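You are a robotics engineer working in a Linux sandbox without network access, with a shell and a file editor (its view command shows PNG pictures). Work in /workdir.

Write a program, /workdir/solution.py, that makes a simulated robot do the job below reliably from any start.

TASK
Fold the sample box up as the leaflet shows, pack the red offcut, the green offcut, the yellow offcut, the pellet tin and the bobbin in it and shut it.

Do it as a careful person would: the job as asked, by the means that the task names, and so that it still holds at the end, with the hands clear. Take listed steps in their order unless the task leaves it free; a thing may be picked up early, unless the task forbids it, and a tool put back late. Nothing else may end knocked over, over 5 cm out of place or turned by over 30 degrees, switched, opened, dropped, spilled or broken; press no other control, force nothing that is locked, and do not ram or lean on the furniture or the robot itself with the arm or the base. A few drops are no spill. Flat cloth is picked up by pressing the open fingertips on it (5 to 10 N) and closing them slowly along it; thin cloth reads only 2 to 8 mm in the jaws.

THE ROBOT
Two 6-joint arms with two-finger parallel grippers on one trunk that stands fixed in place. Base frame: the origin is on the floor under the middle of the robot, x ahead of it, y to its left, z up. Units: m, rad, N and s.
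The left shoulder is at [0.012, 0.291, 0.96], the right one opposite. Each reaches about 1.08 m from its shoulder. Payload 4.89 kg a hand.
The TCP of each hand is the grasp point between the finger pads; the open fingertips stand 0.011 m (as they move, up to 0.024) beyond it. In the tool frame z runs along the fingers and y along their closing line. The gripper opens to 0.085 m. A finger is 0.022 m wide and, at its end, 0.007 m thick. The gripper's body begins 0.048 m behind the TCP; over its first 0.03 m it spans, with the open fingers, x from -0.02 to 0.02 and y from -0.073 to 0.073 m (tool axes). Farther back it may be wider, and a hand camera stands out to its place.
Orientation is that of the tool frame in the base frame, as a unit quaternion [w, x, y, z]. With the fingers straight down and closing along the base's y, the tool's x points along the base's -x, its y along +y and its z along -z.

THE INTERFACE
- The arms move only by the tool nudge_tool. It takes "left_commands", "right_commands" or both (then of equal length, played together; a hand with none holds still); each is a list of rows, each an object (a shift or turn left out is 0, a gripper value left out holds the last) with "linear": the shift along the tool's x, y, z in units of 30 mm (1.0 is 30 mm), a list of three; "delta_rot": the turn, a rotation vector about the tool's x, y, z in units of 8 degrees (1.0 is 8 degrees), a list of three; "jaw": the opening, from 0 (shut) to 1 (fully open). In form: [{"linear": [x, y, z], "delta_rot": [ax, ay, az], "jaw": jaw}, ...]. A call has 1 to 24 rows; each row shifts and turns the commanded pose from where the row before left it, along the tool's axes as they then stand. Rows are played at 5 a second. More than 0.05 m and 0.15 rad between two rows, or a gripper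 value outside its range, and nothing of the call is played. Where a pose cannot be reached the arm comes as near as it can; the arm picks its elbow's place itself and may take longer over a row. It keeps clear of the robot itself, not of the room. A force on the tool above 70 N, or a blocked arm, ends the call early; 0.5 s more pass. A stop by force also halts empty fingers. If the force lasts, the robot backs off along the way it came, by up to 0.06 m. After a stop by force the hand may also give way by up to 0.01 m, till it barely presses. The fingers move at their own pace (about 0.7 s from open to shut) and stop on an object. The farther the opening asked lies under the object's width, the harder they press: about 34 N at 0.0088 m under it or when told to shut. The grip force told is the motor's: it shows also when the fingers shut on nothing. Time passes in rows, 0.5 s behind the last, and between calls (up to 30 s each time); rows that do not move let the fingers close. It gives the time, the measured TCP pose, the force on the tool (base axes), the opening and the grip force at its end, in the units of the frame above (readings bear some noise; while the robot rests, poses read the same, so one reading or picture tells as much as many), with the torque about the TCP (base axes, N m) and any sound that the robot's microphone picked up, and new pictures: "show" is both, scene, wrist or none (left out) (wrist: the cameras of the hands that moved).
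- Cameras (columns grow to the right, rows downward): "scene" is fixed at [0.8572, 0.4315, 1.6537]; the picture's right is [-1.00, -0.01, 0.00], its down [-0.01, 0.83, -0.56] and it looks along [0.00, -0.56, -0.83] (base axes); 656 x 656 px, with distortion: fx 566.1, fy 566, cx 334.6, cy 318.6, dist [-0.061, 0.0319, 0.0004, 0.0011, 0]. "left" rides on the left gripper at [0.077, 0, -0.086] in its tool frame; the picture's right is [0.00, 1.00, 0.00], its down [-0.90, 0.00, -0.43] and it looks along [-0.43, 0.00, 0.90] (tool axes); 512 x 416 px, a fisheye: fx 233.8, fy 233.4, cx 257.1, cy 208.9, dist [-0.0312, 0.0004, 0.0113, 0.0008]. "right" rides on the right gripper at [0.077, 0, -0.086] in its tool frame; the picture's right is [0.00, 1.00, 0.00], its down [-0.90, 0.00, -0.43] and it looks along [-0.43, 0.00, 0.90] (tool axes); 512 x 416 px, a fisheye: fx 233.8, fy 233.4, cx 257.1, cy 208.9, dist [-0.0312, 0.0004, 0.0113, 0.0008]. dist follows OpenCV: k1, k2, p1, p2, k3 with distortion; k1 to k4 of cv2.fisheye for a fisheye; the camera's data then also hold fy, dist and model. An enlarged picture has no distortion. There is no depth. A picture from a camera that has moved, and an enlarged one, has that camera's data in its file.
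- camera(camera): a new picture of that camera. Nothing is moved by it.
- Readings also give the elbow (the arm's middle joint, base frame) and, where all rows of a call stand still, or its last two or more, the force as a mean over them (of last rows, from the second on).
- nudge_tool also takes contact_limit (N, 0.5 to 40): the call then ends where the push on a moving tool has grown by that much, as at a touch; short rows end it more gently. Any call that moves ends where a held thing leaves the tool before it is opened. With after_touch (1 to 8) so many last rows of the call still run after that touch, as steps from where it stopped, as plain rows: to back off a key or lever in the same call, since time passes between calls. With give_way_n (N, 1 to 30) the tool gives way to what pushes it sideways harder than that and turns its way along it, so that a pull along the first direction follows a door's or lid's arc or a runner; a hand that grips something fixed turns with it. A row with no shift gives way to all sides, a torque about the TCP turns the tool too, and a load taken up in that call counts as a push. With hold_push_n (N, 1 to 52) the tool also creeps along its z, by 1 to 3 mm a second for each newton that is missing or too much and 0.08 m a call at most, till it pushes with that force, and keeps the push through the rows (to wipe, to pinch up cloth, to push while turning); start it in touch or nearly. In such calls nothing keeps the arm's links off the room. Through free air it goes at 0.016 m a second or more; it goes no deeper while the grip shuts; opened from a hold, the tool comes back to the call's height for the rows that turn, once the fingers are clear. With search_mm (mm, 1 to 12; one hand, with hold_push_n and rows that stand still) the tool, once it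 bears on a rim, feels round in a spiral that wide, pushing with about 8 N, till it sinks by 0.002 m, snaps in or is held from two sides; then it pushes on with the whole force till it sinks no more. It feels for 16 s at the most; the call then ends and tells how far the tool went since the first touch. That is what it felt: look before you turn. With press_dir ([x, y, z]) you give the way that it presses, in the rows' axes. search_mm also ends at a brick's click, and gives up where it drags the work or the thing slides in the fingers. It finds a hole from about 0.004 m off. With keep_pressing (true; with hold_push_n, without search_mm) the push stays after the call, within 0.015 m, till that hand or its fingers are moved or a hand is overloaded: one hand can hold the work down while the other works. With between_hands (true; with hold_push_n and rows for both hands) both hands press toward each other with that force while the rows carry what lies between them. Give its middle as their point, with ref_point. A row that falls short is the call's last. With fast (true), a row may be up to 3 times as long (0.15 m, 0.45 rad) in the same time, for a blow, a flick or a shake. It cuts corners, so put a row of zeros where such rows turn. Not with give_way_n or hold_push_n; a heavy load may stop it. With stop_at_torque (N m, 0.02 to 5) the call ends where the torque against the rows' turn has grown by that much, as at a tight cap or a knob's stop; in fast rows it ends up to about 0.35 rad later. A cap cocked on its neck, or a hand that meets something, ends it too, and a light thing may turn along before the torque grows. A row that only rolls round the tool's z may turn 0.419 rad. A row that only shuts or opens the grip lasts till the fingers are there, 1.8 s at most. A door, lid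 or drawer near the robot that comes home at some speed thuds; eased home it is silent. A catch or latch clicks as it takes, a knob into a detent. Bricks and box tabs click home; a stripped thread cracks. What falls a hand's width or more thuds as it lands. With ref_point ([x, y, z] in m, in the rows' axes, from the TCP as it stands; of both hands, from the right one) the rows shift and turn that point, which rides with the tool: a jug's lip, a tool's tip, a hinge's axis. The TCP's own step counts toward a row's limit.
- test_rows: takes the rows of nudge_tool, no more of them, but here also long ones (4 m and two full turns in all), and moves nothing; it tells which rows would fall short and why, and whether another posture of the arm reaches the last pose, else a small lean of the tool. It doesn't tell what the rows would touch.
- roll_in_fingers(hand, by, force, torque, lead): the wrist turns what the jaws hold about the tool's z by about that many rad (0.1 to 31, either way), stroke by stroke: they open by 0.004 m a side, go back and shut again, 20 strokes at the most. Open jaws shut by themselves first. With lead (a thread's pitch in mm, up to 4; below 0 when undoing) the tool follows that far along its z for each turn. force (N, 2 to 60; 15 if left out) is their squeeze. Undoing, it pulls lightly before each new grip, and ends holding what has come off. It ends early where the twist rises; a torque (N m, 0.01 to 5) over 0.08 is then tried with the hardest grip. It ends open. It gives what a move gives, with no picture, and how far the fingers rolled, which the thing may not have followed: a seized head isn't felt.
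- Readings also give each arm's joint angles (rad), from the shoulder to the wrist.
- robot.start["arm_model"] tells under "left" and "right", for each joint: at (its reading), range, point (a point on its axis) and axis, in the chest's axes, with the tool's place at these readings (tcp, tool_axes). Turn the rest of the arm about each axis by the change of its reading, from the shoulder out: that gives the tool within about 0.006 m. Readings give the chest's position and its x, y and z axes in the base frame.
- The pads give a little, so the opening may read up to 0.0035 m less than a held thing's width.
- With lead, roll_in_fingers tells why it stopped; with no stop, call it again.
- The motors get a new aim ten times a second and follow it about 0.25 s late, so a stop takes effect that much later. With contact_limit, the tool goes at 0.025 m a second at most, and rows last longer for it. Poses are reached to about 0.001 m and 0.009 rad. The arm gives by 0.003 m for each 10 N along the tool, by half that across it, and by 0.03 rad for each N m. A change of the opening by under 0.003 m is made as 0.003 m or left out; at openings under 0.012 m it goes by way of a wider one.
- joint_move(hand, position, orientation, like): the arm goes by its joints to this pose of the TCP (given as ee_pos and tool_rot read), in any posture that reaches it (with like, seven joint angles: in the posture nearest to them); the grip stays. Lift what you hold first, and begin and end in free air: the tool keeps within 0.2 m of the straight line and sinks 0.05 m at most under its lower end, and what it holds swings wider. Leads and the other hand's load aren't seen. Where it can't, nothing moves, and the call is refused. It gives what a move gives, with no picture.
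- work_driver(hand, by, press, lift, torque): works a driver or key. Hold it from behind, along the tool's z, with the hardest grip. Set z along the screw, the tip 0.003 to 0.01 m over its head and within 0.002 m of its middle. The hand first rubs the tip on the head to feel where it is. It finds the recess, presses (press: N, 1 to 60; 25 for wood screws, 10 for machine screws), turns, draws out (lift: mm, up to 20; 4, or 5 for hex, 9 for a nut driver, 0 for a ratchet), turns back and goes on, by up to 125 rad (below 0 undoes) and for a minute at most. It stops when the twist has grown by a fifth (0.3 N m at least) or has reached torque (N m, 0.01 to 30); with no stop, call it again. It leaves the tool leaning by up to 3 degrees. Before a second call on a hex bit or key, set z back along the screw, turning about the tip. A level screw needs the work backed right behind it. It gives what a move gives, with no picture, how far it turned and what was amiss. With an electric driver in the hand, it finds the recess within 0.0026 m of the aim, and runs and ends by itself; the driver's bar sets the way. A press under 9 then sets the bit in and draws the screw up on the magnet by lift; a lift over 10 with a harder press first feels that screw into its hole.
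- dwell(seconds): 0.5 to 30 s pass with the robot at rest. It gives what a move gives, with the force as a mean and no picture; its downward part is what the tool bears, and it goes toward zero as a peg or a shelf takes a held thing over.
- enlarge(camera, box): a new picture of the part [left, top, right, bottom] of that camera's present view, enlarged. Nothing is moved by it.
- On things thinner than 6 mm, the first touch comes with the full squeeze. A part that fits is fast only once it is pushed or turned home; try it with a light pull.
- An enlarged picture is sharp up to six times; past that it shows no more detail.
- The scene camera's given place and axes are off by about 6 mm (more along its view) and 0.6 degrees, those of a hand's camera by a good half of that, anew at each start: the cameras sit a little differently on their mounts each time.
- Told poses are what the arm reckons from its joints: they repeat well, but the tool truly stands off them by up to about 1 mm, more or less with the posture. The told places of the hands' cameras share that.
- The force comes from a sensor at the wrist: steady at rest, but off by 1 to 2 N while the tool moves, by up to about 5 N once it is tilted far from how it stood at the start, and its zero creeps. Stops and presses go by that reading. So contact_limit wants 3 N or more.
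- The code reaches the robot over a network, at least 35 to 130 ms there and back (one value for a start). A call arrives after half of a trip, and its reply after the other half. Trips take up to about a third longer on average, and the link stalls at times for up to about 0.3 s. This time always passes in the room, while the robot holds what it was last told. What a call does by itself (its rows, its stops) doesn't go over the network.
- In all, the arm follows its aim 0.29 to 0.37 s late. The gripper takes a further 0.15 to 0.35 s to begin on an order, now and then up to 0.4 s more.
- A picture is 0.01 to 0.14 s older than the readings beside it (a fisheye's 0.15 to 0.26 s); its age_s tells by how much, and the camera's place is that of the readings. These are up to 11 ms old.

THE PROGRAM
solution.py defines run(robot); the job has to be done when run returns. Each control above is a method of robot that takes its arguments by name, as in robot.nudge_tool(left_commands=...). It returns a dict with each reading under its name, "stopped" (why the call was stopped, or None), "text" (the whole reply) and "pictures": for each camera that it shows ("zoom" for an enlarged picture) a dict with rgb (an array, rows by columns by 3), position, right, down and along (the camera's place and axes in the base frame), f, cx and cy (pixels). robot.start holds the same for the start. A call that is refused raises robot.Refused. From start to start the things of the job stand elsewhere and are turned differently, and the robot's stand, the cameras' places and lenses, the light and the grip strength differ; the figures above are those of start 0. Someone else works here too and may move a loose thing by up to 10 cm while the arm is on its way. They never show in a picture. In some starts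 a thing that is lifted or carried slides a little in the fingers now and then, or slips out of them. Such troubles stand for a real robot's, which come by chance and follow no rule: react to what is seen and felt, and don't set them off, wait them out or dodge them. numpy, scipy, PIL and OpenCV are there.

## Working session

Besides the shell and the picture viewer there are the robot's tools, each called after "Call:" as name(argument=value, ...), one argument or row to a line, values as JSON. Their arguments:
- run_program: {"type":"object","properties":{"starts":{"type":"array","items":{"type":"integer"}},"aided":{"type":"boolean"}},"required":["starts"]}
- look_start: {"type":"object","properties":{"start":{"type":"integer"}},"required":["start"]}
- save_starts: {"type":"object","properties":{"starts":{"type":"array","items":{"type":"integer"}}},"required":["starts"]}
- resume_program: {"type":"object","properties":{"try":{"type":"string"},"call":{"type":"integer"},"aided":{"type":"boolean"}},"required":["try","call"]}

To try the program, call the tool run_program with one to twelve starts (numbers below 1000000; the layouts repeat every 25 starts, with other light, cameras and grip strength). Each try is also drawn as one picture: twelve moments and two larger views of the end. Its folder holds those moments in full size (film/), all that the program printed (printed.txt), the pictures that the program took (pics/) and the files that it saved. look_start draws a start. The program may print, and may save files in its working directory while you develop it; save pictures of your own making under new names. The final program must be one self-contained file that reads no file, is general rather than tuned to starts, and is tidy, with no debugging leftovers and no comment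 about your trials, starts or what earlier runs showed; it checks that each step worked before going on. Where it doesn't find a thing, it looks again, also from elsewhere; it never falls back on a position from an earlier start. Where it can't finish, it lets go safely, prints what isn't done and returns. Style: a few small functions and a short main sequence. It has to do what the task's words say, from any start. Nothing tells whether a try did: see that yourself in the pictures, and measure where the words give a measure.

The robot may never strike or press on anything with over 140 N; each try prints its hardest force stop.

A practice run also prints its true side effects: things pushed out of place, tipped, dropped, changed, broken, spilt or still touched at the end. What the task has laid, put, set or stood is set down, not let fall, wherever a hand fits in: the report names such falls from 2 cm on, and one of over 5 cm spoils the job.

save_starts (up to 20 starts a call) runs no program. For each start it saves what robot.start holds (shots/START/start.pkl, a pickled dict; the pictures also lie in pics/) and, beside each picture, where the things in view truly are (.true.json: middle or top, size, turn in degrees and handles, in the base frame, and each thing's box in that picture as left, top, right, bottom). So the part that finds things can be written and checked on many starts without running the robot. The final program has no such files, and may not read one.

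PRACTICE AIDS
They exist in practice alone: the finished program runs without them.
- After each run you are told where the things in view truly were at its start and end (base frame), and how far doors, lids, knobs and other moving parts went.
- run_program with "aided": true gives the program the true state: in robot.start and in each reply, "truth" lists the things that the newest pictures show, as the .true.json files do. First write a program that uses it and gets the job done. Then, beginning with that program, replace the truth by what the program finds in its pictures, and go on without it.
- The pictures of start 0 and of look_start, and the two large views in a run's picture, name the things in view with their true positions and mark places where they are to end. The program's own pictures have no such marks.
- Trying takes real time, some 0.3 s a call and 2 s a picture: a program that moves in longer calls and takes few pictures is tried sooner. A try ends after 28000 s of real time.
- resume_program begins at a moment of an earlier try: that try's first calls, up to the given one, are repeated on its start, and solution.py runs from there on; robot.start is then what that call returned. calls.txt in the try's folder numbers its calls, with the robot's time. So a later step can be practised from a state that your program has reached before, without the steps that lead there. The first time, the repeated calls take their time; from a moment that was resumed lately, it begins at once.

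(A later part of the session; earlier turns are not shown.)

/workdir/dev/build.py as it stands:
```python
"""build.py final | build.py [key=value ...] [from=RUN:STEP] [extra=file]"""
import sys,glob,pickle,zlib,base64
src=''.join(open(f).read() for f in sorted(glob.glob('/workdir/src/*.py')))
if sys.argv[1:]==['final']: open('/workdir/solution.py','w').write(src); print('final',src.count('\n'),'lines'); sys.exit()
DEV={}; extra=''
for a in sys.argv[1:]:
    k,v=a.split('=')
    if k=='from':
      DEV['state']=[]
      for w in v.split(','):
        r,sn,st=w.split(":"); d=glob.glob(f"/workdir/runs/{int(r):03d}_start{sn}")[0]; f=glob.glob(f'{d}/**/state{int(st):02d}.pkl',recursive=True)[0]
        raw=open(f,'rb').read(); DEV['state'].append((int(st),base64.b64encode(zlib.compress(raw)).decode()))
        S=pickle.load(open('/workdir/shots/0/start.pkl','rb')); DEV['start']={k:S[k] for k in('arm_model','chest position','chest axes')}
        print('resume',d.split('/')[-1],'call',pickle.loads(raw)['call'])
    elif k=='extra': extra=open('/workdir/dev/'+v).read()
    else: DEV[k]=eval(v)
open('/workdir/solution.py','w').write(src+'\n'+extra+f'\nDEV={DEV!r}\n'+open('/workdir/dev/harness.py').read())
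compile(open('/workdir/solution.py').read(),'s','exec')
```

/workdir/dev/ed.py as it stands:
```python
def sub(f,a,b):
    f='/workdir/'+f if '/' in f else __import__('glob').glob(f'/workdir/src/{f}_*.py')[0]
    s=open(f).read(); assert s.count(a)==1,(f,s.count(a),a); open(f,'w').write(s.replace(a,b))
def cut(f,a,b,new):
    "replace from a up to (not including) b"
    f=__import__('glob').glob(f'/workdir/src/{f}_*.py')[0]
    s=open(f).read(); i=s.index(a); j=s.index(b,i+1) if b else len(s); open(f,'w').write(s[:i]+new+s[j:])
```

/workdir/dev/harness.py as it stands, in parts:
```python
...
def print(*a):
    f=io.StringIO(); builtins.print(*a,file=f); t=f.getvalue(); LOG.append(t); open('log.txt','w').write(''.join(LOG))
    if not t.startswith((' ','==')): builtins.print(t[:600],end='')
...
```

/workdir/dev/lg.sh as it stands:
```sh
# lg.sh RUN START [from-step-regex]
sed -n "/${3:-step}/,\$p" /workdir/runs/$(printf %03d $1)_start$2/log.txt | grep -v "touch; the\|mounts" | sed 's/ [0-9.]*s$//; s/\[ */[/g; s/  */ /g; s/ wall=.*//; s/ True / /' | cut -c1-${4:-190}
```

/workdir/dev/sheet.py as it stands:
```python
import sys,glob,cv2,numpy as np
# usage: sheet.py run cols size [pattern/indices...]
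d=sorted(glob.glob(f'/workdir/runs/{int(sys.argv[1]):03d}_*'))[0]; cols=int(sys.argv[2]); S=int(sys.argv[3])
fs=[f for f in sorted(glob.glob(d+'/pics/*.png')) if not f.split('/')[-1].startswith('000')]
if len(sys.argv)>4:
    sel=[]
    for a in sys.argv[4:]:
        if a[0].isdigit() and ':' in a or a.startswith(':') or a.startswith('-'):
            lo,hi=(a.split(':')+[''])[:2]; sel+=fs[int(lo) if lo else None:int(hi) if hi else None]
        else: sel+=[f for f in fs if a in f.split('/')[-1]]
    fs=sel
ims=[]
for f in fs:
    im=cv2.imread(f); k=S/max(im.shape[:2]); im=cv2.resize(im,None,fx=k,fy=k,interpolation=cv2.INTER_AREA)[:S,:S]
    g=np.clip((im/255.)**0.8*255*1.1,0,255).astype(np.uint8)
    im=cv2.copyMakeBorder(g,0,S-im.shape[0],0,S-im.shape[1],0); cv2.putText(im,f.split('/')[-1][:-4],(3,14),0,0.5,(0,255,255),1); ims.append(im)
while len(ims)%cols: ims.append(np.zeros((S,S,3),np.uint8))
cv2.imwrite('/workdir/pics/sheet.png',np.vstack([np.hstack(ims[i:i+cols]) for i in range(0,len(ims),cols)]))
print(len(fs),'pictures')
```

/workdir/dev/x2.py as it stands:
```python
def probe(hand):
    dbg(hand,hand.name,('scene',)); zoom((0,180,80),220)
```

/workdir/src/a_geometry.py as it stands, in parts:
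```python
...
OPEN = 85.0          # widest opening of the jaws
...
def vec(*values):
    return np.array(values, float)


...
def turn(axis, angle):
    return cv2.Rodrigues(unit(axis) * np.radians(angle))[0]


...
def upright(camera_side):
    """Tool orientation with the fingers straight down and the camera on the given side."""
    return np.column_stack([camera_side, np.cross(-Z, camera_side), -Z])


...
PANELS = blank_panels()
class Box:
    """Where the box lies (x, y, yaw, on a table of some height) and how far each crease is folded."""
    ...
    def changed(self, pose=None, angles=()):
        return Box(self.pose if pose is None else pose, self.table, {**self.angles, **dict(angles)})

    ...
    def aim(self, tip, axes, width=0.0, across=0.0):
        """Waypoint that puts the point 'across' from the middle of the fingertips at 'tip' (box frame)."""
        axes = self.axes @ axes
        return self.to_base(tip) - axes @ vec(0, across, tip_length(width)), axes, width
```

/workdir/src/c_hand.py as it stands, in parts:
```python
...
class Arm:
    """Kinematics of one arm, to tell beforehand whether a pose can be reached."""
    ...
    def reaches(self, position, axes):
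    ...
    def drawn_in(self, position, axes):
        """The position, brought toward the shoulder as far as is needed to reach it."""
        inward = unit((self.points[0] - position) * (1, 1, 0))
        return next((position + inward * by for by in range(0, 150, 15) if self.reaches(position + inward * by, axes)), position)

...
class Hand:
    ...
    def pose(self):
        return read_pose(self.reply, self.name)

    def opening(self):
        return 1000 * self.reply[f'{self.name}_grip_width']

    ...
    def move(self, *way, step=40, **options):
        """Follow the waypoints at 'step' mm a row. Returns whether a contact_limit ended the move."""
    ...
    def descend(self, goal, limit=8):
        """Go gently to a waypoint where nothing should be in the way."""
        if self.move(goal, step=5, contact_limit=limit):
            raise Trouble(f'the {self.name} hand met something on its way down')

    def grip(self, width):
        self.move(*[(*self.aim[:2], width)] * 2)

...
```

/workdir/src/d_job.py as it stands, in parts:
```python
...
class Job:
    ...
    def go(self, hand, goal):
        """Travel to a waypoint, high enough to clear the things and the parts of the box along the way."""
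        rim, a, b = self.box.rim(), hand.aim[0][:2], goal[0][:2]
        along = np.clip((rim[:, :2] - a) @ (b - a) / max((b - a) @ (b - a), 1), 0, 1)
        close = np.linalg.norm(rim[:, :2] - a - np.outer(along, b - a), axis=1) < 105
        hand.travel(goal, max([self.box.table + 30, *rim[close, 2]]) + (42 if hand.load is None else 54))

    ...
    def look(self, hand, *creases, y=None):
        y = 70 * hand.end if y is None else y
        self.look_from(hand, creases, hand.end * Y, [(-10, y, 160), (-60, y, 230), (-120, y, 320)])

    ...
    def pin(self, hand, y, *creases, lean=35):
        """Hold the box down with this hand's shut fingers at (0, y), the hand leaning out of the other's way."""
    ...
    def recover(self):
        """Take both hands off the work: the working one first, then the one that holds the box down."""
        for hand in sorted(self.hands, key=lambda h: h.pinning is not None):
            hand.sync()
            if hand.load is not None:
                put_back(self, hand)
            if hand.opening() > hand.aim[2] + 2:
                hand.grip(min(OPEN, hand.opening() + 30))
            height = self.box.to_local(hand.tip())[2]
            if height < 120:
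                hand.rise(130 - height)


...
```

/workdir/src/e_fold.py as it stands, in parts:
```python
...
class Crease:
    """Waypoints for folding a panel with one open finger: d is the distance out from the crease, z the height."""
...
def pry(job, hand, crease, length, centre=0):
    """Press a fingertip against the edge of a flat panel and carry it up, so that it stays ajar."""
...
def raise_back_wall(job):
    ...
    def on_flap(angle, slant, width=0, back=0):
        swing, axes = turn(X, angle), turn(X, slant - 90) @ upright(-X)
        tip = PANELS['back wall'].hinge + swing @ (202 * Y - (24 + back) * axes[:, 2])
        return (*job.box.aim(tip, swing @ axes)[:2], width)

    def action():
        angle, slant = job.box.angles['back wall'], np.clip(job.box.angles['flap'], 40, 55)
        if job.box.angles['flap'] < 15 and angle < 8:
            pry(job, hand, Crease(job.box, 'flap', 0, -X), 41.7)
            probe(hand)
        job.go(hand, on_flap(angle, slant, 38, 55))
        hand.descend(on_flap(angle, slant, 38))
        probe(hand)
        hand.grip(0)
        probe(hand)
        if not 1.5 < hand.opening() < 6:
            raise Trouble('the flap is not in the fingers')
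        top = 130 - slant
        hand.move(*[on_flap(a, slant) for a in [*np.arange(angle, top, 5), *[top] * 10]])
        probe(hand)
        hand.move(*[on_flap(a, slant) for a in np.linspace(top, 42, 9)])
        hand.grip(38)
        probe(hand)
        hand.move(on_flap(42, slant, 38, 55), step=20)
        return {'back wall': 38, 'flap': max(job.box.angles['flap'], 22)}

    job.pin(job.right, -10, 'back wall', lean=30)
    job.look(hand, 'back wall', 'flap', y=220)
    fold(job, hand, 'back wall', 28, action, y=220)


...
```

Call:
resume_program(
  try="068_start0",
  call=160,
  aided=true,
)

```text
start 0: the program ran to its end; ended at 381 s after 5 calls; force stops 0; side effects: none; picture: runs/073_start0/film.png
truly, at the start (base frame, m): sample box middle [0.822, -0.17, 0.741], turned 11.0 degrees; red offcut middle [0.888, -0.499, 0.752], turned -105.0 degrees; sample box inside top [0.822, -0.168, 0.743], turned 11.0 degrees; green offcut middle [0.738, -0.536, 0.752], turned 127.0 degrees; yellow offcut middle [0.955, -0.389, 0.752], turned -10.0 degrees; pellet tin middle [1.047, -0.397, 0.755], turned 80.0 degrees; bobbin middle [0.948, 0.23, 0.755], turned 84.0 degrees; sample box left lid wing middle [0.677, 0.015, 0.741], turned to 0.0 degrees (shut 90.0, open 0.0); sample box lid flap middle [0.762, 0.128, 0.741], turned to 0.0 degrees (shut 90.0, open 0.0); sample box left back ear middle [0.688, -0.089, 0.741], turned to 0.0 degrees (shut 90.0, open 0.0); sample box lid middle [0.781, 0.033, 0.741], turned to -0.0 degrees (shut 90.0, open 0.0); sample box left front ear middle [0.73, -0.298, 0.741], turned to -0.0 degrees (shut 90.0, open 0.0); sample box back wall middle [0.801, -0.066, 0.741], turned to -0.0 degrees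 (shut 90.0, open 0.0); sample box left side middle [0.708, -0.193, 0.741], turned to 0.0 degrees (shut 90.0, open 0.0); sample box right lid wing middle [0.884, 0.057, 0.741], turned to 0.0 degrees (shut 90.0, open 0.0)
truly, at the end (base frame, m): sample box middle [0.767, -0.043, 0.742], turned 0.0 degrees; red offcut middle [0.888, -0.499, 0.752], turned -105.0 degrees; sample box inside top [0.767, -0.041, 0.743], turned 0.0 degrees; green offcut middle [0.738, -0.536, 0.752], turned 127.0 degrees; yellow offcut middle [0.955, -0.389, 0.752], turned -10.0 degrees; pellet tin middle [1.047, -0.397, 0.755], turned 80.0 degrees; bobbin middle [0.948, 0.23, 0.755], turned 84.0 degrees; sample box wall top middle [0.767, -0.122, 0.79], turned to 94.9 degrees (shut 90.0, open 0.0); sample box inner wall middle [0.767, -0.118, 0.766], turned to 84.3 degrees (shut 90.0, open 0.0); sample box front wall middle [0.767, -0.125, 0.766], turned to 89.5 degrees (shut 90.0, open 0.0); sample box left front ear middle [0.705, -0.122, 0.766], turned to 89.6 degrees (shut 90.0, open 0.0); sample box right side middle [0.858, -0.043, 0.766], turned to 89.8 degrees (shut 90.0, open 0.0); sample box left side middle [0.675, -0.044, 0.766], turned to 89.8 degrees (shut 90.0, open 0.0); sample box right back ear middle [0.831, 0.032, 0.766], turned to 96.8 degrees (shut 90.0, open 0.0); sample box left back ear middle [0.702, 0.031, 0.766], turned to 96.8 degrees (shut 90.0, open 0.0); sample box back wall middle [0.766, 0.063, 0.742], turned to -0.1 degrees (shut 90.0, open 0.0)
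truly, parts that move: sample box left lid wing turns from 90 (shut) to 0 (open) degrees: 0 at the start, 0 to 0.1 on the way, 0.1 at the end; sample box lid flap turns from 90 (shut) to 0 (open) degrees: 0 at the start, 0 to 0.3 on the way, 0.2 at the end; sample box left back ear turns from 90 (shut) to 0 (open) degrees: 0 at the start, -6.2 to 172.1 on the way, 96.8 at the end; sample box lid turns from 90 (shut) to 0 (open) degrees: -0 at the start, -0.4 to -0 on the way, -0.1 at the end; sample box left front ear turns from 90 (shut) to 0 (open) degrees: -0 at the start, -6.2 to 155.8 on the way, 89.6 at the end; sample box back wall turns from 90 (shut) to 0 (open) degrees: -0 at the start, -0.1 to 0.4 on the way, -0.1 at the end; sample box left side turns from 90 (shut) to 0 (open) degrees: 0 at the start, 0 to 137.6 on the way, 89.8 at the end; sample box right lid wing turns from 90 (shut) to 0 (open) degrees: 0 at the start, 0 to 0.3 on the way, 0.3 at the end
raising the back wall: the box is not pinned
Stopped, as raising the back wall did not succeed. Not done: folding the box, packing the things, shutting the box.
end step 13 t=381 wall=14
```

```bash
cd /workdir; sh dev/lg.sh 73 0 "step 12"; cat runs/073_start0/calls.txt | tail -12; python3 dev/trace.py 73 0 160 170; cat dev/trace.py
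```

```text
== step 12 raising the back wall call 160 t=371
 [161] look r [768. -42. 0.1] err [1.4 0.6 -0.2] mis 0.002 (121, 0.95) bw=0 nbe=97/97 fbe=98
raising the back wall: the box is not pinned
Stopped, as raising the back wall did not succeed. Not done: folding the box, packing the things, shutting the box.
== step 13 clearing the hands call 164 t=380
end step 13 t=381
154 360.0 s nudge_tool
155 362.4 s nudge_tool
156 364.0 s nudge_tool
157 366.8 s nudge_tool
158 367.8 s nudge_tool
159 371.2 s nudge_tool
160 371.3 s camera
161 371.5 s camera
162 375.4 s nudge_tool
163 378.0 s nudge_tool
164 379.5 s nudge_tool
165 381.3 s nudge_tool
162 t375 r 14 tip [  0.5 -10.2  54.9] w0.0 g27 F [-1.   1.9  0.6] oF [ 1.  0. -0.] 
163 t378 r 9 tip [ -0.1 -10.7  19.3] w0.0 g27 F [-0.9  2.3 11.4] oF [ 1.  0. -0.] contact_limit 
164 t380 r 3 tip [  0.8 -11.3  16.3] w0.0 g27 F [-8.7  1.7 34.9] oF [1. 0. 0.] hold_push_n 
165 t381 r 5 tip [  0.6 -16.  110.8] w0.0 g28 F [-0.5  1.4 -0.6] oF [1. 0. 1.] 
"""trace.py RUN START from to: tip (box frame), opening and force after each call"""
exec(open('/workdir/dev/vt.py').read()+open('/workdir/src/c_hand.py').read())
np.set_printoptions(precision=1)
for n,kw,hs,r,pose,table,aims in pickle.load(open(run_dir(sys.argv[1],sys.argv[2])+'/views.pkl','rb'))['trace']:
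    if int(sys.argv[3])<=n<=int(sys.argv[4]):
        B=Box(pose,table)
        for h,k in hs:
            h={'l':'left','r':'right'}[h]; p,R=read_pose(r,h); w=1000*r[h+'_grip_width']; o='left' if h=='right' else 'right'
            print(n,'t%.0f'%r['time'],h[0],k,'tip',B.to_local(p+R[:,2]*tip_length(w)),'w%.1f g%.0f'%(w,r[h+'_grip_force']),'F',np.array(r[h+'_ft_force'])@B.axes,'oF',(np.array(r[o+'_ft_force'])@B.axes).round(),*kw.keys()-{'press_dir','keep_pressing'},'STOP'*bool(r['stopped']))
```

```bash
cd /workdir; python3 - <<'E'
exec(open('/workdir/dev/ed.py').read())
sub('e',"job.pin(job.right, -10, 'back wall', lean=30)","job.pin(job.right, 14, 'back wall', lean=28)")
E
python3 dev/build.py tries=1 last=16 from=68:0:12 extra=x2.py 'hide=("nbe","fbe")'
```

```text
resume 068_start0 call 160
```

Call:
resume_program(
  try="068_start0",
  call=160,
  aided=true,
)

```text
start 0: the program ran to its end; ended at 406 s after 17 calls; force stops 0; side effects: none; picture: runs/074_start0/film.png
truly, at the start (base frame, m): sample box middle [0.822, -0.17, 0.741], turned 11.0 degrees; red offcut middle [0.888, -0.499, 0.752], turned -105.0 degrees; sample box inside top [0.822, -0.168, 0.743], turned 11.0 degrees; green offcut middle [0.738, -0.536, 0.752], turned 127.0 degrees; yellow offcut middle [0.955, -0.389, 0.752], turned -10.0 degrees; pellet tin middle [1.047, -0.397, 0.755], turned 80.0 degrees; bobbin middle [0.948, 0.23, 0.755], turned 84.0 degrees; sample box left lid wing middle [0.677, 0.015, 0.741], turned to 0.0 degrees (shut 90.0, open 0.0); sample box lid flap middle [0.762, 0.128, 0.741], turned to 0.0 degrees (shut 90.0, open 0.0); sample box left back ear middle [0.688, -0.089, 0.741], turned to 0.0 degrees (shut 90.0, open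 0.0); sample box lid middle [0.781, 0.033, 0.741], turned to -0.0 degrees (shut 90.0, open 0.0); sample box left front ear middle [0.73, -0.298, 0.741], turned to -0.0 degrees (shut 90.0, open 0.0); sample box back wall middle [0.801, -0.066, 0.741], turned to -0.0 degrees (shut 90.0, open 0.0); sample box left side middle [0.708, -0.193, 0.741], turned to 0.0 degrees (shut 90.0, open 0.0); sample box right lid wing middle [0.884, 0.057, 0.741], turned to 0.0 degrees (shut 90.0, open 0.0)
truly, at the end (base frame, m): sample box middle [0.767, -0.043, 0.741], turned 0.0 degrees; red offcut middle [0.888, -0.499, 0.752], turned -105.0 degrees; sample box inside top [0.767, -0.042, 0.743], turned 0.0 degrees; yellow offcut middle [0.955, -0.389, 0.752], turned -10.0 degrees; pellet tin middle [1.047, -0.397, 0.755], turned 80.0 degrees; bobbin middle [0.948, 0.23, 0.755], turned 84.0 degrees; sample box wall top middle [0.768, -0.122, 0.79], turned to 91.8 degrees (shut 90.0, open 0.0); sample box inner wall middle [0.768, -0.118, 0.766], turned to 87.3 degrees (shut 90.0, open 0.0); sample box front wall middle [0.768, -0.125, 0.766], turned to 89.4 degrees (shut 90.0, open 0.0); sample box lid flap middle [0.765, 0.259, 0.749], turned to 20.4 degrees (shut 90.0, open 0.0); sample box right side middle [0.859, -0.043, 0.766], turned to 89.5 degrees (shut 90.0, open 0.0); sample box left side middle [0.675, -0.044, 0.766], turned to 89.5 degrees (shut 90.0, open 0.0); sample box right front ear middle [0.83, -0.121, 0.766], turned to 89.6 degrees (shut 90.0, open 0.0); sample box right back ear middle [0.831, 0.032, 0.766], turned to 96.8 degrees (shut 90.0, open 0.0); sample box left front ear middle [0.705, -0.122, 0.766], turned to 89.6 degrees (shut 90.0, open 0.0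); sample box left back ear middle [0.702, 0.031, 0.766], turned to 96.8 degrees (shut 90.0, open 0.0)
truly, parts that move: sample box left lid wing turns from 90 (shut) to 0 (open) degrees: 0 at the start, 0 to 0.1 on the way, 0.1 at the end; sample box lid flap turns from 90 (shut) to 0 (open) degrees: 0 at the start, 0 to 48.7 on the way, 20.4 at the end; sample box left back ear turns from 90 (shut) to 0 (open) degrees: 0 at the start, 0 to 96.8 on the way, 96.8 at the end; sample box lid turns from 90 (shut) to 0 (open) degrees: -0 at the start, -0.1 to -0 on the way, -0.1 at the end; sample box left front ear turns from 90 (shut) to 0 (open) degrees: -0 at the start, -0 to 90.1 on the way, 89.6 at the end; sample box back wall turns from 90 (shut) to 0 (open) degrees: -0 at the start, -0 to 0.1 on the way, 0.1 at the end; sample box left side turns from 90 (shut) to 0 (open) degrees: 0 at the start, 0 to 89.5 on the way, 89.5 at the end; sample box right lid wing turns from 90 (shut) to 0 (open) degrees: 0 at the start, 0 to 0 on the way, 0 at the end
raising the back wall: the left hand met something on its way down
Stopped, as raising the back wall did not succeed. Not done: folding the box, packing the things, shutting the box.
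end step 13 t=406 wall=68
```

```bash
cd /workdir; sh dev/lg.sh 74 0 "step 12"; python3 dev/trace.py 74 0 160 190; python3 dev/sheet.py 74 4 420 zoom; ls runs/074_start0/film runs/074_start0/pics
```

```text
== step 12 raising the back wall call 160 t=371
 [161] look r [767.8 -41.6 0.1] err [1.1 1. -0.2] mis 0.002 (124, 0.97) bw=0 nbe=97/97 fbe=98/97
 [166] look l [766.4 -42.1 0.1] err [-0.9 0.5 -0.3] mis 0.000 (124, 0.8) bw=0/0 flap=18 nbe=97/97 fbe=98/97
 [166] look l [766.6 -42.5 0.2] err [-0.7 0.1 -0.2] mis 0.000 (129, 0.84) bw=0/0 flap=14 nbe=97/97 fbe=98/97
 dbg left [-0.3 288.3 7.2] w85.1 g0 F [0.9 0.6 0.5] flap=20 dY -1.1
raising the back wall: the left hand met something on its way down
Stopped, as raising the back wall did not succeed. Not done: folding the box, packing the things, shutting the box.
== step 13 clearing the hands call 175 t=402
end step 13 t=406
162 t375 r 14 tip [ 0.2 13.7 54.6] w0.0 g28 F [-1.4  1.8  0.8] oF [1. 0. 0.] 
163 t378 r 9 tip [ 0.6 13.8 14.1] w0.0 g27 F [-1.3  1.3  0.4] oF [1. 0. 0.] contact_limit 
164 t379 r 3 tip [ 1.6 13.3  4.7] w0.0 g28 F [-3.1  0.  18.1] oF [1. 0. 0.] hold_push_n 
165 t382 l 4 tip [ -9.7 219.5 160.1] w85.1 g0 F [0.9 0.6 0.1] oF [-8.  0. 38.] 
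167 t387 l 14 tip [ -0.1 290.5  41.9] w85.1 g0 F [0.8 0.3 0.6] oF [-8.  0. 38.] 
168 t389 l 7 tip [ -0.5 291.   11. ] w85.1 g0 F [0.8 0.2 0.4] oF [-7.  1. 38.] contact_limit 
169 t393 l 17 tip [  0.2 266.2  34.2] w85.7 g0 F [0.5 9.5 4.6] oF [-5. -1. 39.] 
170 t395 l 6 tip [ -0.3 288.3   7.2] w85.1 g0 F [0.9 0.6 0.5] oF [-5. -0. 40.] 
174 t398 l 10 tip [  0.2 345.1  54. ] w38.4 g0 F [0.9 0.9 0.5] oF [-5. -1. 40.] 
175 t402 l 12 tip [  0.6 304.9  19.8] w38.4 g0 F [1.2 1.2 0.9] oF [-5.  0. 39.] contact_limit STOP
176 t404 l 5 tip [  0.3 306.2 129.7] w38.4 g0 F [0.9 1.  0.3] oF [-5. -0. 40.] 
177 t406 r 6 tip [  2.9  10.3 110.5] w0.0 g27 F [-1.2  2.1 -0.7] oF [1. 1. 1.] 
1 pictures
runs/074_start0/film:
00_371s.png
01_371s.png
02_393s.png
03_393s.png
04_393s.png
05_395s.png
06_395s.png
07_395s.png
08_395s.png
09_395s.png
10_406s.png
11_406s.png

runs/074_start0/pics:
198_right.json
198_right.png
199_right.json
199_right.png
204_left.json
204_left.png
210_scene.json
210_scene.png
211_scene.json
211_scene.png
212_zoom.json
212_zoom.png
```

View /workdir/runs/074_start0/pics/204_left.png

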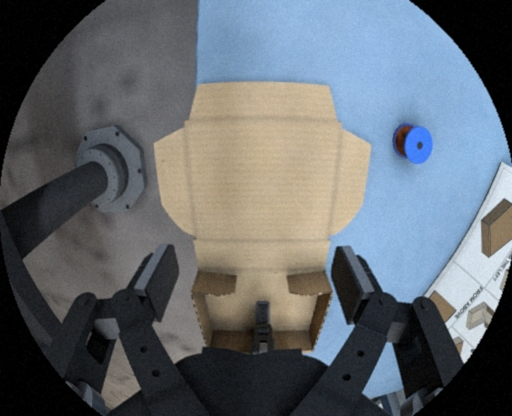

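View /workdir/runs/074_start0/pics/212_zoom.png

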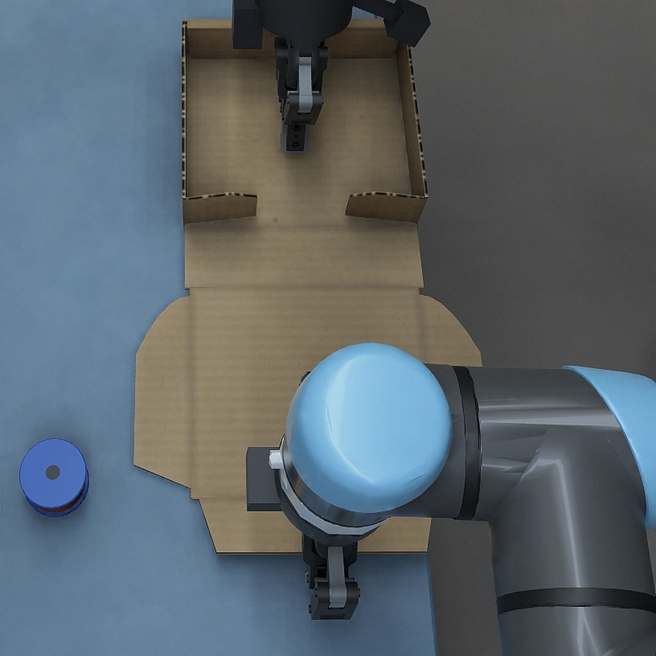

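```bash
cd /workdir; python3 - <<'E'
exec(open('/workdir/dev/ed.py').read())
sub('e',"""        angle, slant = job.box.angles['back wall'], np.clip(job.box.angles['flap'], 40, 55)
        if job.box.angles['flap'] < 15 and angle < 8:
            pry(job, hand, Crease(job.box, 'flap', 0, -X), 41.7)
            probe(hand)
        job.go(hand, on_flap(angle, slant, 38, 55))
        hand.descend(on_flap(angle, slant, 38))
        probe(hand)
        hand.grip(0)
        probe(hand)
""","""        angle, slant = job.box.angles['back wall'], np.clip(job.box.angles['flap'], 40, 55)
        if job.box.angles['flap'] < 10:
            pry(job, hand, Crease(job.box, 'flap', 0, -X), 41.7)
            job.box = job.box.changed(angles={'flap': 21})
        job.go(hand, on_flap(angle, slant, 40, 55))
        hand.descend(on_flap(angle, slant, 40, 7))
        probe(hand)
        hand.move(*[on_flap(angle, slant, *p) for p in ((14, 7), (14, 7), (14, 7), (14, 3), (14, 0))])
        hand.grip(0)
        probe(hand)
""")
sub('e',"""        hand.grip(38)
        probe(hand)
        hand.move(on_flap(42, slant, 38, 55), step=20)
        return {'back wall': 38, 'flap': max(job.box.angles['flap'], 22)}
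""","""        hand.grip(40)
        probe(hand)
        hand.move(on_flap(42, slant, 40, 55), step=20)
        return {'back wall': 38}
""")
sub('e',"""    job.look(hand, 'back wall', 'flap', y=220)
""","")
E
python3 dev/build.py tries=1 last=16 from=68:0:12 extra=x2.py 'hide=("nbe","fbe")'
```

```text
resume 068_start0 call 160
```

Call:
resume_program(
  try="068_start0",
  call=160,
  aided=true,
)

```text
start 0: the program ran to its end; ended at 413 s after 22 calls; force stops 0; side effects: none; picture: runs/075_start0/film.png
truly, at the start (base frame, m): sample box middle [0.822, -0.17, 0.741], turned 11.0 degrees; red offcut middle [0.888, -0.499, 0.752], turned -105.0 degrees; sample box inside top [0.822, -0.168, 0.743], turned 11.0 degrees; green offcut middle [0.738, -0.536, 0.752], turned 127.0 degrees; yellow offcut middle [0.955, -0.389, 0.752], turned -10.0 degrees; pellet tin middle [1.047, -0.397, 0.755], turned 80.0 degrees; bobbin middle [0.948, 0.23, 0.755], turned 84.0 degrees; sample box left lid wing middle [0.677, 0.015, 0.741], turned to 0.0 degrees (shut 90.0, open 0.0); sample box lid flap middle [0.762, 0.128, 0.741], turned to 0.0 degrees (shut 90.0, open 0.0); sample box left back ear middle [0.688, -0.089, 0.741], turned to 0.0 degrees (shut 90.0, open 0.0); sample box lid middle [0.781, 0.033, 0.741], turned to -0.0 degrees (shut 90.0, open 0.0); sample box left front ear middle [0.73, -0.298, 0.741], turned to -0.0 degrees (shut 90.0, open 0.0); sample box back wall middle [0.801, -0.066, 0.741], turned to -0.0 degrees (shut 90.0, open 0.0); sample box left side middle [0.708, -0.193, 0.741], turned to 0.0 degrees (shut 90.0, open 0.0); sample box right lid wing middle [0.884, 0.057, 0.741], turned to 0.0 degrees (shut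 90.0, open 0.0)
truly, at the end (base frame, m): sample box middle [0.768, -0.129, 0.741], turned 1.0 degrees; red offcut middle [0.888, -0.499, 0.752], turned -105.0 degrees; sample box inside top [0.768, -0.127, 0.743], turned 1.0 degrees; yellow offcut middle [0.955, -0.389, 0.752], turned -10.0 degrees; pellet tin middle [1.047, -0.397, 0.755], turned 80.0 degrees; bobbin middle [0.948, 0.23, 0.755], turned 84.0 degrees; sample box back wall middle [0.766, -0.026, 0.753], turned to 28.6 degrees (shut 90.0, open 0.0); sample box right back ear middle [0.831, -0.053, 0.766], turned to 96.7 degrees (shut 90.0, open 0.0); sample box left back ear middle [0.702, -0.056, 0.766], turned to 96.7 degrees (shut 90.0, open 0.0); sample box lid middle [0.764, 0.063, 0.801], turned to -0.8 degrees (shut 90.0, open 0.0); sample box right side middle [0.86, -0.127, 0.766], turned to 89.7 degrees (shut 90.0, open 0.0); sample box left side middle [0.676, -0.131, 0.766], turned to 89.7 degrees (shut 90.0, open 0.0); sample box right lid wing middle [0.869, 0.068, 0.802], turned to 0.2 degrees (shut 90.0, open 0.0); sample box left lid wing middle [0.658, 0.064, 0.802], turned to 0.1 degrees (shut 90.0, open 0.0); sample box lid flap middle [0.762, 0.144, 0.851], turned to 21.2 degrees (shut 90.0, open 0.0); sample box wall top middle [0.77, -0.208, 0.79], turned to 94.2 degrees (shut 90.0, open 0.0)
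truly, parts that move: sample box left lid wing turns from 90 (shut) to 0 (open) degrees: 0 at the start, 0 to 0.1 on the way, 0.1 at the end; sample box lid flap turns from 90 (shut) to 0 (open) degrees: 0 at the start, 0 to 47.7 on the way, 21.2 at the end; sample box left back ear turns from 90 (shut) to 0 (open) degrees: 0 at the start, 0 to 96.8 on the way, 96.7 at the end; sample box lid turns from 90 (shut) to 0 (open) degrees: -0 at the start, -0.8 to -0 on the way, -0.8 at the end; sample box left front ear turns from 90 (shut) to 0 (open) degrees: -0 at the start, -0 to -0 on the way, -0 at the end; sample box back wall turns from 90 (shut) to 0 (open) degrees: -0 at the start, -0 to 80.3 on the way, 28.6 at the end; sample box left side turns from 90 (shut) to 0 (open) degrees: 0 at the start, 0 to 89.7 on the way, 89.7 at the end; sample box right lid wing turns from 90 (shut) to 0 (open) degrees: 0 at the start, 0 to 0.2 on the way, 0.2 at the end
raising the back wall: the left hand cannot reach its goal
Stopped, as raising the back wall did not succeed. Not done: folding the box, packing the things, shutting the box.
end step 13 t=413 wall=89
```

```bash
cd /workdir; sh dev/lg.sh 75 0 "step 12"; python3 dev/trace.py 75 0 166 290; python3 dev/sheet.py 75 4 320 zoom
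```

```text
== step 12 raising the back wall call 160 t=371
 [161] look r [767.8 -41.6 0.1] err [1.1 1. -0.2] mis 0.002 (124, 0.97) bw=0 nbe=97/97 fbe=98/97
 [166] look l [766.3 -42.3 0.1] err [-0.8 0.3 -0.2] mis 0.000 (138, 0.89) bw=0/0 nbe=97/97 fbe=98/97
 dbg left [0.3 308.2 22.7] w40.3 g0 F [1.2 1.2 0.7] flap=20 dY -1.3
 dbg left [0.3 298.8 17.1] w3.1 g29 F [1.8 -4.1 0.9] flap=37 dY -1.3
 [180] >> left hand out of reach, approached as far as the arm can: row 19 (row 19: joint 3 at its end (1 is at the shoulder); short by 0.021 m and 0.087 rad)
raising the back wall: the left hand cannot reach its goal
Stopped, as raising the back wall did not succeed. Not done: folding the box, packing the things, shutting the box.
== step 13 clearing the hands call 180 t=409
end step 13 t=413
167 t386 l 14 tip [ -0.7 291.4  42.3] w85.1 g0 F [1.  0.3 0.6] oF [-8.  3. 39.] 
168 t388 l 7 tip [ -0.4 290.6   9.8] w85.1 g0 F [0.8 0.7 0.4] oF [-8.  2. 40.] contact_limit 
169 t392 l 17 tip [  1.  266.6  33.2] w85.7 g1 F [1.  9.8 4. ] oF [-6. -1. 39.] 
170 t394 l 6 tip [ -0.  288.7   6. ] w85.1 g0 F [1.1 0.2 0.2] oF [-6. -1. 39.] 
171 t397 l 10 tip [  0.2 344.9  53.2] w40.3 g0 F [0.9 0.7 0.7] oF [-6. -1. 38.] 
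172 t400 l 10 tip [  0.3 308.2  22.7] w40.3 g0 F [1.2 1.2 0.7] oF [-5. -0. 39.] contact_limit 
176 t403 l 5 tip [ -0.  301.2  17. ] w14.3 g0 F [1.  1.5 0.3] oF [-5. -0. 39.] 
177 t404 l 2 tip [  0.3 298.8  17.1] w3.1 g29 F [ 1.8 -4.1  0.9] oF [-5.  0. 39.] 
180 t409 l 24 tip [ -0.3  84.8 220.9] w3.1 g29 F [ 7.5  0.9 -7.5] oF [-6.  4. 40.] 
181 t411 l 2 tip [ -0.5  84.3 221.9] w33.3 g1 F [-0.2  1.3 -0.7] oF [-5.  4. 39.] 
182 t413 r 6 tip [  2.8   9.2 110.5] w0.0 g28 F [-1.7  1.8 -0.7] oF [-0.  1. -1.] 
2 pictures
```

```bash
cd /workdir; cat dev/vt.py | head -30; cat > dev/t2.py <<'E'
exec(open('/workdir/dev/vt.py').read()+open('/workdir/src/c_hand.py').read())
import glob
for s in (0,1,2,3,4,5):
    S=pickle.load(open(f'/workdir/runs/068_start{s}/state12.pkl','rb'))
    arm=Arm.__new__(Arm); vars(arm).update(S['hands'][0]['arm']); box=Box(*S['box'])
    out=[]
    for x,skew in ((0,0),(-50,0),(-50,10),(-50,20),(0,20),(0,30)):
        def on_flap(angle, slant, width=0, back=0,dx=0):
            swing, axes = turn(X, angle), turn(X, slant - 90) @ turn(Y,-skew) @ upright(-X)
            tip = PANELS['back wall'].hinge + swing @ (202 * Y + (x+dx)*X + 24*turn(X,slant)@Y - back * axes[:, 2])
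            return (*box.aim(tip, swing @ axes)[:2], width)
        m=[d for d in range(-60,200,10) if all(arm.reaches(*on_flap(a,40,dx=d)[:2]) for a in (0,30,60,75,90))]
        out.append(f'{x},{skew}:{max(m) if m else None}')
    print(s,box.pose.round(),*out)
E
python3 dev/t2.py
```

```text
import json,glob,pickle,time,sys
exec(open('/workdir/src/a_geometry.py').read()+open('/workdir/src/b_vision.py').read())
np.set_printoptions(suppress=True,precision=2,linewidth=200)
def loadpic(f):
    c=json.load(open(f[:-4]+'.json')); c['rgb']=cv2.imread(f)[:,:,::-1].copy(); return c
PIV={'left side':(-91.3,0),'right side':(91.3,0),'front wall':(0,-81.5),'back wall':(0,81.5),'lid':(0,130.5),'lid flap':(0,283.5),'left lid wing':(-86.8,207.2),'right lid wing':(86.8,207.2),'wall top':(0,-130.4),'inner wall':(0,-137.5)}
def true_pose(truth):
    T={t['name'].replace('sample box','').strip():t for t in truth}; b=T['']
    a=[(0,0)]; w=[b['centre'][:2]]
    for n,v in PIV.items():
        if n in T and abs(T[n]['pivot'][2]-0.7415)<0.0011: a.append(v); w.append(T[n]['pivot'][:2])
    a=np.array(a)/1000; w=np.array(w); za=(a-a.mean(0))@[1,1j]; zw=(w-w.mean(0))@[1,1j]
    num=np.sum(zw*np.conj(za))+0.004*np.exp(1j*np.radians(b['yaw'])); yaw=np.angle(num)
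    c=w.mean(0)@[1,1j]-(a.mean(0)@[1,1j])*np.exp(1j*yaw)
    return vec(1000*c.real,1000*c.imag,np.degrees(yaw))
def draw(view,box,k=3,reach=3):
    im=cv2.resize(view.picture['rgb'][:,:,::-1],None,fx=k,fy=k,interpolation=cv2.INTER_CUBIC); fr=box.frames()
    P=lambda p: tuple(np.round(((p+.5)*k-.5)*16).astype(int))
    for n,flat,px,nm in view.edge_matches(box,reach):
        for a,b in zip(view.project(flat@fr[n][0].T+fr[n][1]),px):
            cv2.circle(im,P(b),24,(0,255,0),-1,cv2.LINE_AA,4); cv2.circle(im,P(a),16,(0,0,255),-1,cv2.LINE_AA,4)
    return im
def run_dir(run,start=None): return sorted(glob.glob(f'/workdir/runs/{int(run):03d}_start{"*" if start is None else start}'))[0]
def run_pics(d):
    """list of (call, camera, truth, picture)"""
    V=pickle.load(open(d+'/views.pkl','rb')); fs=[f for f in sorted(glob.glob(d+'/pics/*.png'),key=lambda f:int(f.split('/')[-1].split('_')[0])) if not f.split('/')[-1].startswith('000') and 'zoom' not in f]
    fs=fs[len(fs)-len(V['log']):]
    return [(n,c,t,f) for (n,c,t),f in zip(V['log'],fs)],V['views']
def end_state(d): return pickle.load(open(d+'/state_end.pkl','rb'))
0 [768. -42.  -0.] 0,0:-40 -50,0:10 -50,10:70 -50,20:140 0,20:90 0,30:150
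1 [749. -38.  -0.] 0,0:-20 -50,0:30 -50,10:100 -50,20:160 0,20:110 0,30:170
2 [698.  41.  -1.] 0,0:100 -50,0:150 -50,10:190 -50,20:190 0,20:190 0,30:190
3 [765. -39.   3.] 0,0:-50 -50,0:0 -50,10:70 -50,20:140 0,20:90 0,30:150
4 [704.  42.   1.] 0,0:90 -50,0:140 -50,10:190 -50,20:190 0,20:190 0,30:190
5 [704. -28.   2.] 0,0:30 -50,0:80 -50,10:150 -50,20:190 0,20:160 0,30:190
```

```bash
cd /workdir; python3 - <<'E'
exec(open('/workdir/dev/ed.py').read())
sub('e',"""        swing, axes = turn(X, angle), turn(X, slant - 90) @ upright(-X)
        tip = PANELS['back wall'].hinge + swing @ (202 * Y - (24 + back) * axes[:, 2])
""","""        swing, axes = turn(X, angle), turn(X, slant - 90) @ turn(Y, -12) @ upright(-X)
        tip = PANELS['back wall'].hinge + swing @ (vec(-45, 202, 0) + 26 * turn(X, slant) @ Y - back * axes[:, 2])
""")
sub('d',"""                hand.grip(min(OPEN, hand.opening() + 30))
""","""                hand.grip(min(OPEN, hand.opening() + 30))
                position, axes, width = hand.aim
                hand.move((hand.arm.drawn_in(position - 35 * axes[:, 2], axes), axes, width), step=15)
""")
E
python3 dev/build.py tries=1 last=16 from=68:0:12 extra=x2.py 'hide=("nbe","fbe")'
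```

```text
resume 068_start0 call 160
```

Call:
resume_program(
  try="068_start0",
  call=160,
  aided=true,
)

```text
start 0: the program ran to its end; ended at 455 s after 46 calls; force stops 0; side effects: none; picture: runs/076_start0/film.png
truly, at the start (base frame, m): sample box middle [0.822, -0.17, 0.741], turned 11.0 degrees; red offcut middle [0.888, -0.499, 0.752], turned -105.0 degrees; sample box inside top [0.822, -0.168, 0.743], turned 11.0 degrees; green offcut middle [0.738, -0.536, 0.752], turned 127.0 degrees; yellow offcut middle [0.955, -0.389, 0.752], turned -10.0 degrees; pellet tin middle [1.047, -0.397, 0.755], turned 80.0 degrees; bobbin middle [0.948, 0.23, 0.755], turned 84.0 degrees; sample box left lid wing middle [0.677, 0.015, 0.741], turned to 0.0 degrees (shut 90.0, open 0.0); sample box lid flap middle [0.762, 0.128, 0.741], turned to 0.0 degrees (shut 90.0, open 0.0); sample box left back ear middle [0.688, -0.089, 0.741], turned to 0.0 degrees (shut 90.0, open 0.0); sample box lid middle [0.781, 0.033, 0.741], turned to -0.0 degrees (shut 90.0, open 0.0); sample box left front ear middle [0.73, -0.298, 0.741], turned to -0.0 degrees (shut 90.0, open 0.0); sample box back wall middle [0.801, -0.066, 0.741], turned to -0.0 degrees (shut 90.0, open 0.0); sample box left side middle [0.708, -0.193, 0.741], turned to 0.0 degrees (shut 90.0, open 0.0); sample box right lid wing middle [0.884, 0.057, 0.741], turned to 0.0 degrees (shut 90.0, open 0.0)
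truly, at the end (base frame, m): sample box middle [0.767, -0.031, 0.783], turned 0.0 degrees; red offcut middle [0.888, -0.499, 0.752], turned -105.0 degrees; sample box inside top [0.767, -0.029, 0.783], turned 0.0 degrees; green offcut middle [0.738, -0.536, 0.752], turned 127.0 degrees; yellow offcut middle [0.955, -0.389, 0.752], turned -10.0 degrees; pellet tin middle [1.047, -0.397, 0.755], turned 80.0 degrees; bobbin middle [0.948, 0.23, 0.755], turned 84.0 degrees; sample box lid middle [0.766, 0.165, 0.742], turned to -0.3 degrees (shut 90.0, open 0.0); sample box back wall middle [0.767, 0.064, 0.742], turned to 30.4 degrees (shut 90.0, open 0.0); sample box right back ear middle [0.831, 0.046, 0.766], turned to 96.7 degrees (shut 90.0, open 0.0); sample box left back ear middle [0.702, 0.045, 0.766], turned to 96.8 degrees (shut 90.0, open 0.0); sample box right lid wing middle [0.872, 0.169, 0.742], turned to 0.3 degrees (shut 90.0, open 0.0); sample box left lid wing middle [0.66, 0.167, 0.742], turned to 0.1 degrees (shut 90.0, open 0.0); sample box right side middle [0.859, -0.018, 0.804], turned to 89.5 degrees (shut 90.0, open 0.0); sample box left side middle [0.676, -0.02, 0.804], turned to 89.5 degrees (shut 90.0, open 0.0); sample box lid flap middle [0.765, 0.26, 0.749], turned to 21.6 degrees (shut 90.0, open 0.0)
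truly, parts that move: sample box left lid wing turns from 90 (shut) to 0 (open) degrees: 0 at the start, 0 to 0.1 on the way, 0.1 at the end; sample box lid flap turns from 90 (shut) to 0 (open) degrees: 0 at the start, 0 to 48.7 on the way, 21.6 at the end; sample box left back ear turns from 90 (shut) to 0 (open) degrees: 0 at the start, 0 to 96.8 on the way, 96.8 at the end; sample box lid turns from 90 (shut) to 0 (open) degrees: -0 at the start, -0.7 to 0.2 on the way, -0.3 at the end; sample box left front ear turns from 90 (shut) to 0 (open) degrees: -0 at the start, -0 to 89.6 on the way, 89.6 at the end; sample box back wall turns from 90 (shut) to 0 (open) degrees: -0 at the start, -0 to 83.7 on the way, 30.4 at the end; sample box left side turns from 90 (shut) to 0 (open) degrees: 0 at the start, 0 to 89.5 on the way, 89.5 at the end; sample box right lid wing turns from 90 (shut) to 0 (open) degrees: 0 at the start, 0 to 0.3 on the way, 0.3 at the end
folding the near wing: the box is not seen well
Stopped, as folding the near wing did not succeed. Not done: folding the box, packing the things, shutting the box.
end step 14 t=455 wall=162
```

```bash
cd /workdir; sh dev/lg.sh 76 0 "step 12"; python3 dev/trace.py 76 0 170 200; python3 dev/sheet.py 76 4 320 zoom
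```

```text
== step 12 raising the back wall call 160 t=371
 [161] look r [767.8 -41.6 0.1] err [1.1 1. -0.2] mis 0.002 (124, 0.97) bw=0 nbe=97/97 fbe=98/97
 [166] look l [766.5 -42.3 0.2] err [-0.8 0.3 -0.2] mis 0.000 (140, 0.9) bw=0/0 nbe=97/97 fbe=98/97
 dbg left [-47.1 309.8 24. ] w40.3 g0 F [1.9 1.4 -0.1] flap=20 dY -1.3
 dbg left [-45.2 300.7 18.7] w3.1 g29 F [1.9 -3.9 0.5] flap=37 dY -1.3
 dbg left [-44.4 64.5 222.5] w3.1 g29 F [3.6 1.3 -7.3] bw=84 flap=37 dY -0.9
 dbg left [-45.8 234.9 163.4] w40.0 g0 F [1.4 0.2 0.3] bw=40 flap=22 dY -0.9
 [190] look l False [766.5 -42.3 0.2] err [-2.1 0.9 -0.3] mis 0.040 (57, 0.84) bw=38/35 flap=0/22 nbe=97/97 fbe=98/97
 [192] look l [763.5 -43.7 0.2] err [-5.1 -0.5 -0.3] mis 0.009 (71, 0.6) bw=39/35 nbe=97/97 fbe=98/97
== step 13 folding the near wing call 192 t=426
 [196] look r [768. -42.5 0.1] err [0.6 0.7 -0.4] mis 0.002 (106, 0.97) bw=35 flap=0/22 nbe=97 fbe=99
 [201] look l False [768. -42.5 0.1] err [0.6 -2. -0.4] mis 0.010 (51, 0.51) bw=0/30 flap=0/22 nbe=97/97 nw=0/0 fbe=99/97
 [203] look l False [768. -42.5 0.1] err [0.6 -2. -0.4] mis 0.017 (63, 0.76) bw=0/30 flap=0/22 nbe=97/97 nw=0/0 fbe=99/97
 [205] look l False [768. -42.5 0.1] err [0.4 -2. -0.4] mis 0.025 (74, 0.79) bw=0/30 flap=0/22 nbe=97/97 nw=0/0 fbe=99/97
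folding the near wing: the box is not seen well
Stopped, as folding the near wing did not succeed. Not done: folding the box, packing the things, shutting the box.
== step 14 clearing the hands call 205 t=451
end step 14 t=455
170 t394 l 6 tip [  0.6 287.8   6.8] w85.1 g0 F [0.8 0.2 0.3] oF [-6.  1. 40.] 
171 t397 l 10 tip [-56.8 345.   53.6] w40.3 g0 F [ 2.   0.8 -0.1] oF [-6.  1. 39.] 
172 t400 l 10 tip [-47.1 309.8  24. ] w40.3 g0 F [ 1.9  1.4 -0.1] oF [-6.  1. 40.] contact_limit 
176 t403 l 5 tip [-44.6 303.2  18.4] w14.3 g0 F [2.1 1.4 0.1] oF [-6.  1. 39.] 
177 t404 l 2 tip [-45.2 300.7  18.7] w3.1 g29 F [ 1.9 -3.9  0.5] oF [-5.  1. 40.] 
180 t410 l 24 tip [-44.5  64.5 222.4] w3.1 g30 F [ 3.5  1.4 -7.2] oF [-7.  1. 40.] 
181 t412 l 4 tip [-44.4  64.5 222.5] w3.1 g29 F [ 3.6  1.3 -7.3] oF [-6.  1. 40.] 
184 t415 l 9 tip [-44.7 233.4 162.5] w3.1 g29 F [ 0.8 -1.4 -1. ] oF [-5. -0. 40.] 
185 t418 l 2 tip [-45.8 234.9 163.4] w40.0 g0 F [1.4 0.2 0.3] oF [-4.  1. 39.] 
188 t419 l 3 tip [-57.3 242.4 216.1] w40.0 g0 F [ 1.4  0.3 -0.5] oF [-4.  0. 38.] 
189 t423 l 14 tip [-10.2 219.5 158.9] w85.1 g0 F [0.8 0.5 0.6] oF [-4.  1. 39.] 
191 t426 l 4 tip [-59.9 220.2 230.1] w85.1 g0 F [ 0.7  0.4 -0.3] oF [-3.  1. 39.] 
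193 t428 l 4 tip [-59.7 309.9 200.1] w85.1 g0 F [ 0.6 -0.2  0.4] oF [-4.  1. 38.] 
194 t429 r 4 tip [ 5.  12.9 73.3] w0.0 g27 F [-1.3  0.9 -1. ] oF [ 0. -0.  0.] 
195 t433 r 13 tip [ -9.6 -69.3 160.8] w84.8 g0 F [-0.3  1.6 -1.2] oF [1. 0. 0.] 
197 t437 r 14 tip [ -1.5 174.8 131. ] w0.0 g22 F [-1.4  1.5  0.8] oF [1. 0. 0.] 
198 t442 r 24 tip [  0.4 175.3  13.9] w0.0 g21 F [-0.5  1.8  0. ] oF [1. 0. 0.] contact_limit 
199 t444 r 3 tip [  0.4 175.2   4.2] w0.0 g21 F [-5.2  0.4 16.4] oF [1. 0. 0.] hold_push_n 
200 t445 l 3 tip [-10.  290.1 160.1] w85.1 g0 F [0.2 0.5 0.4] oF [-13.  -1.  38.] 
4 pictures
```

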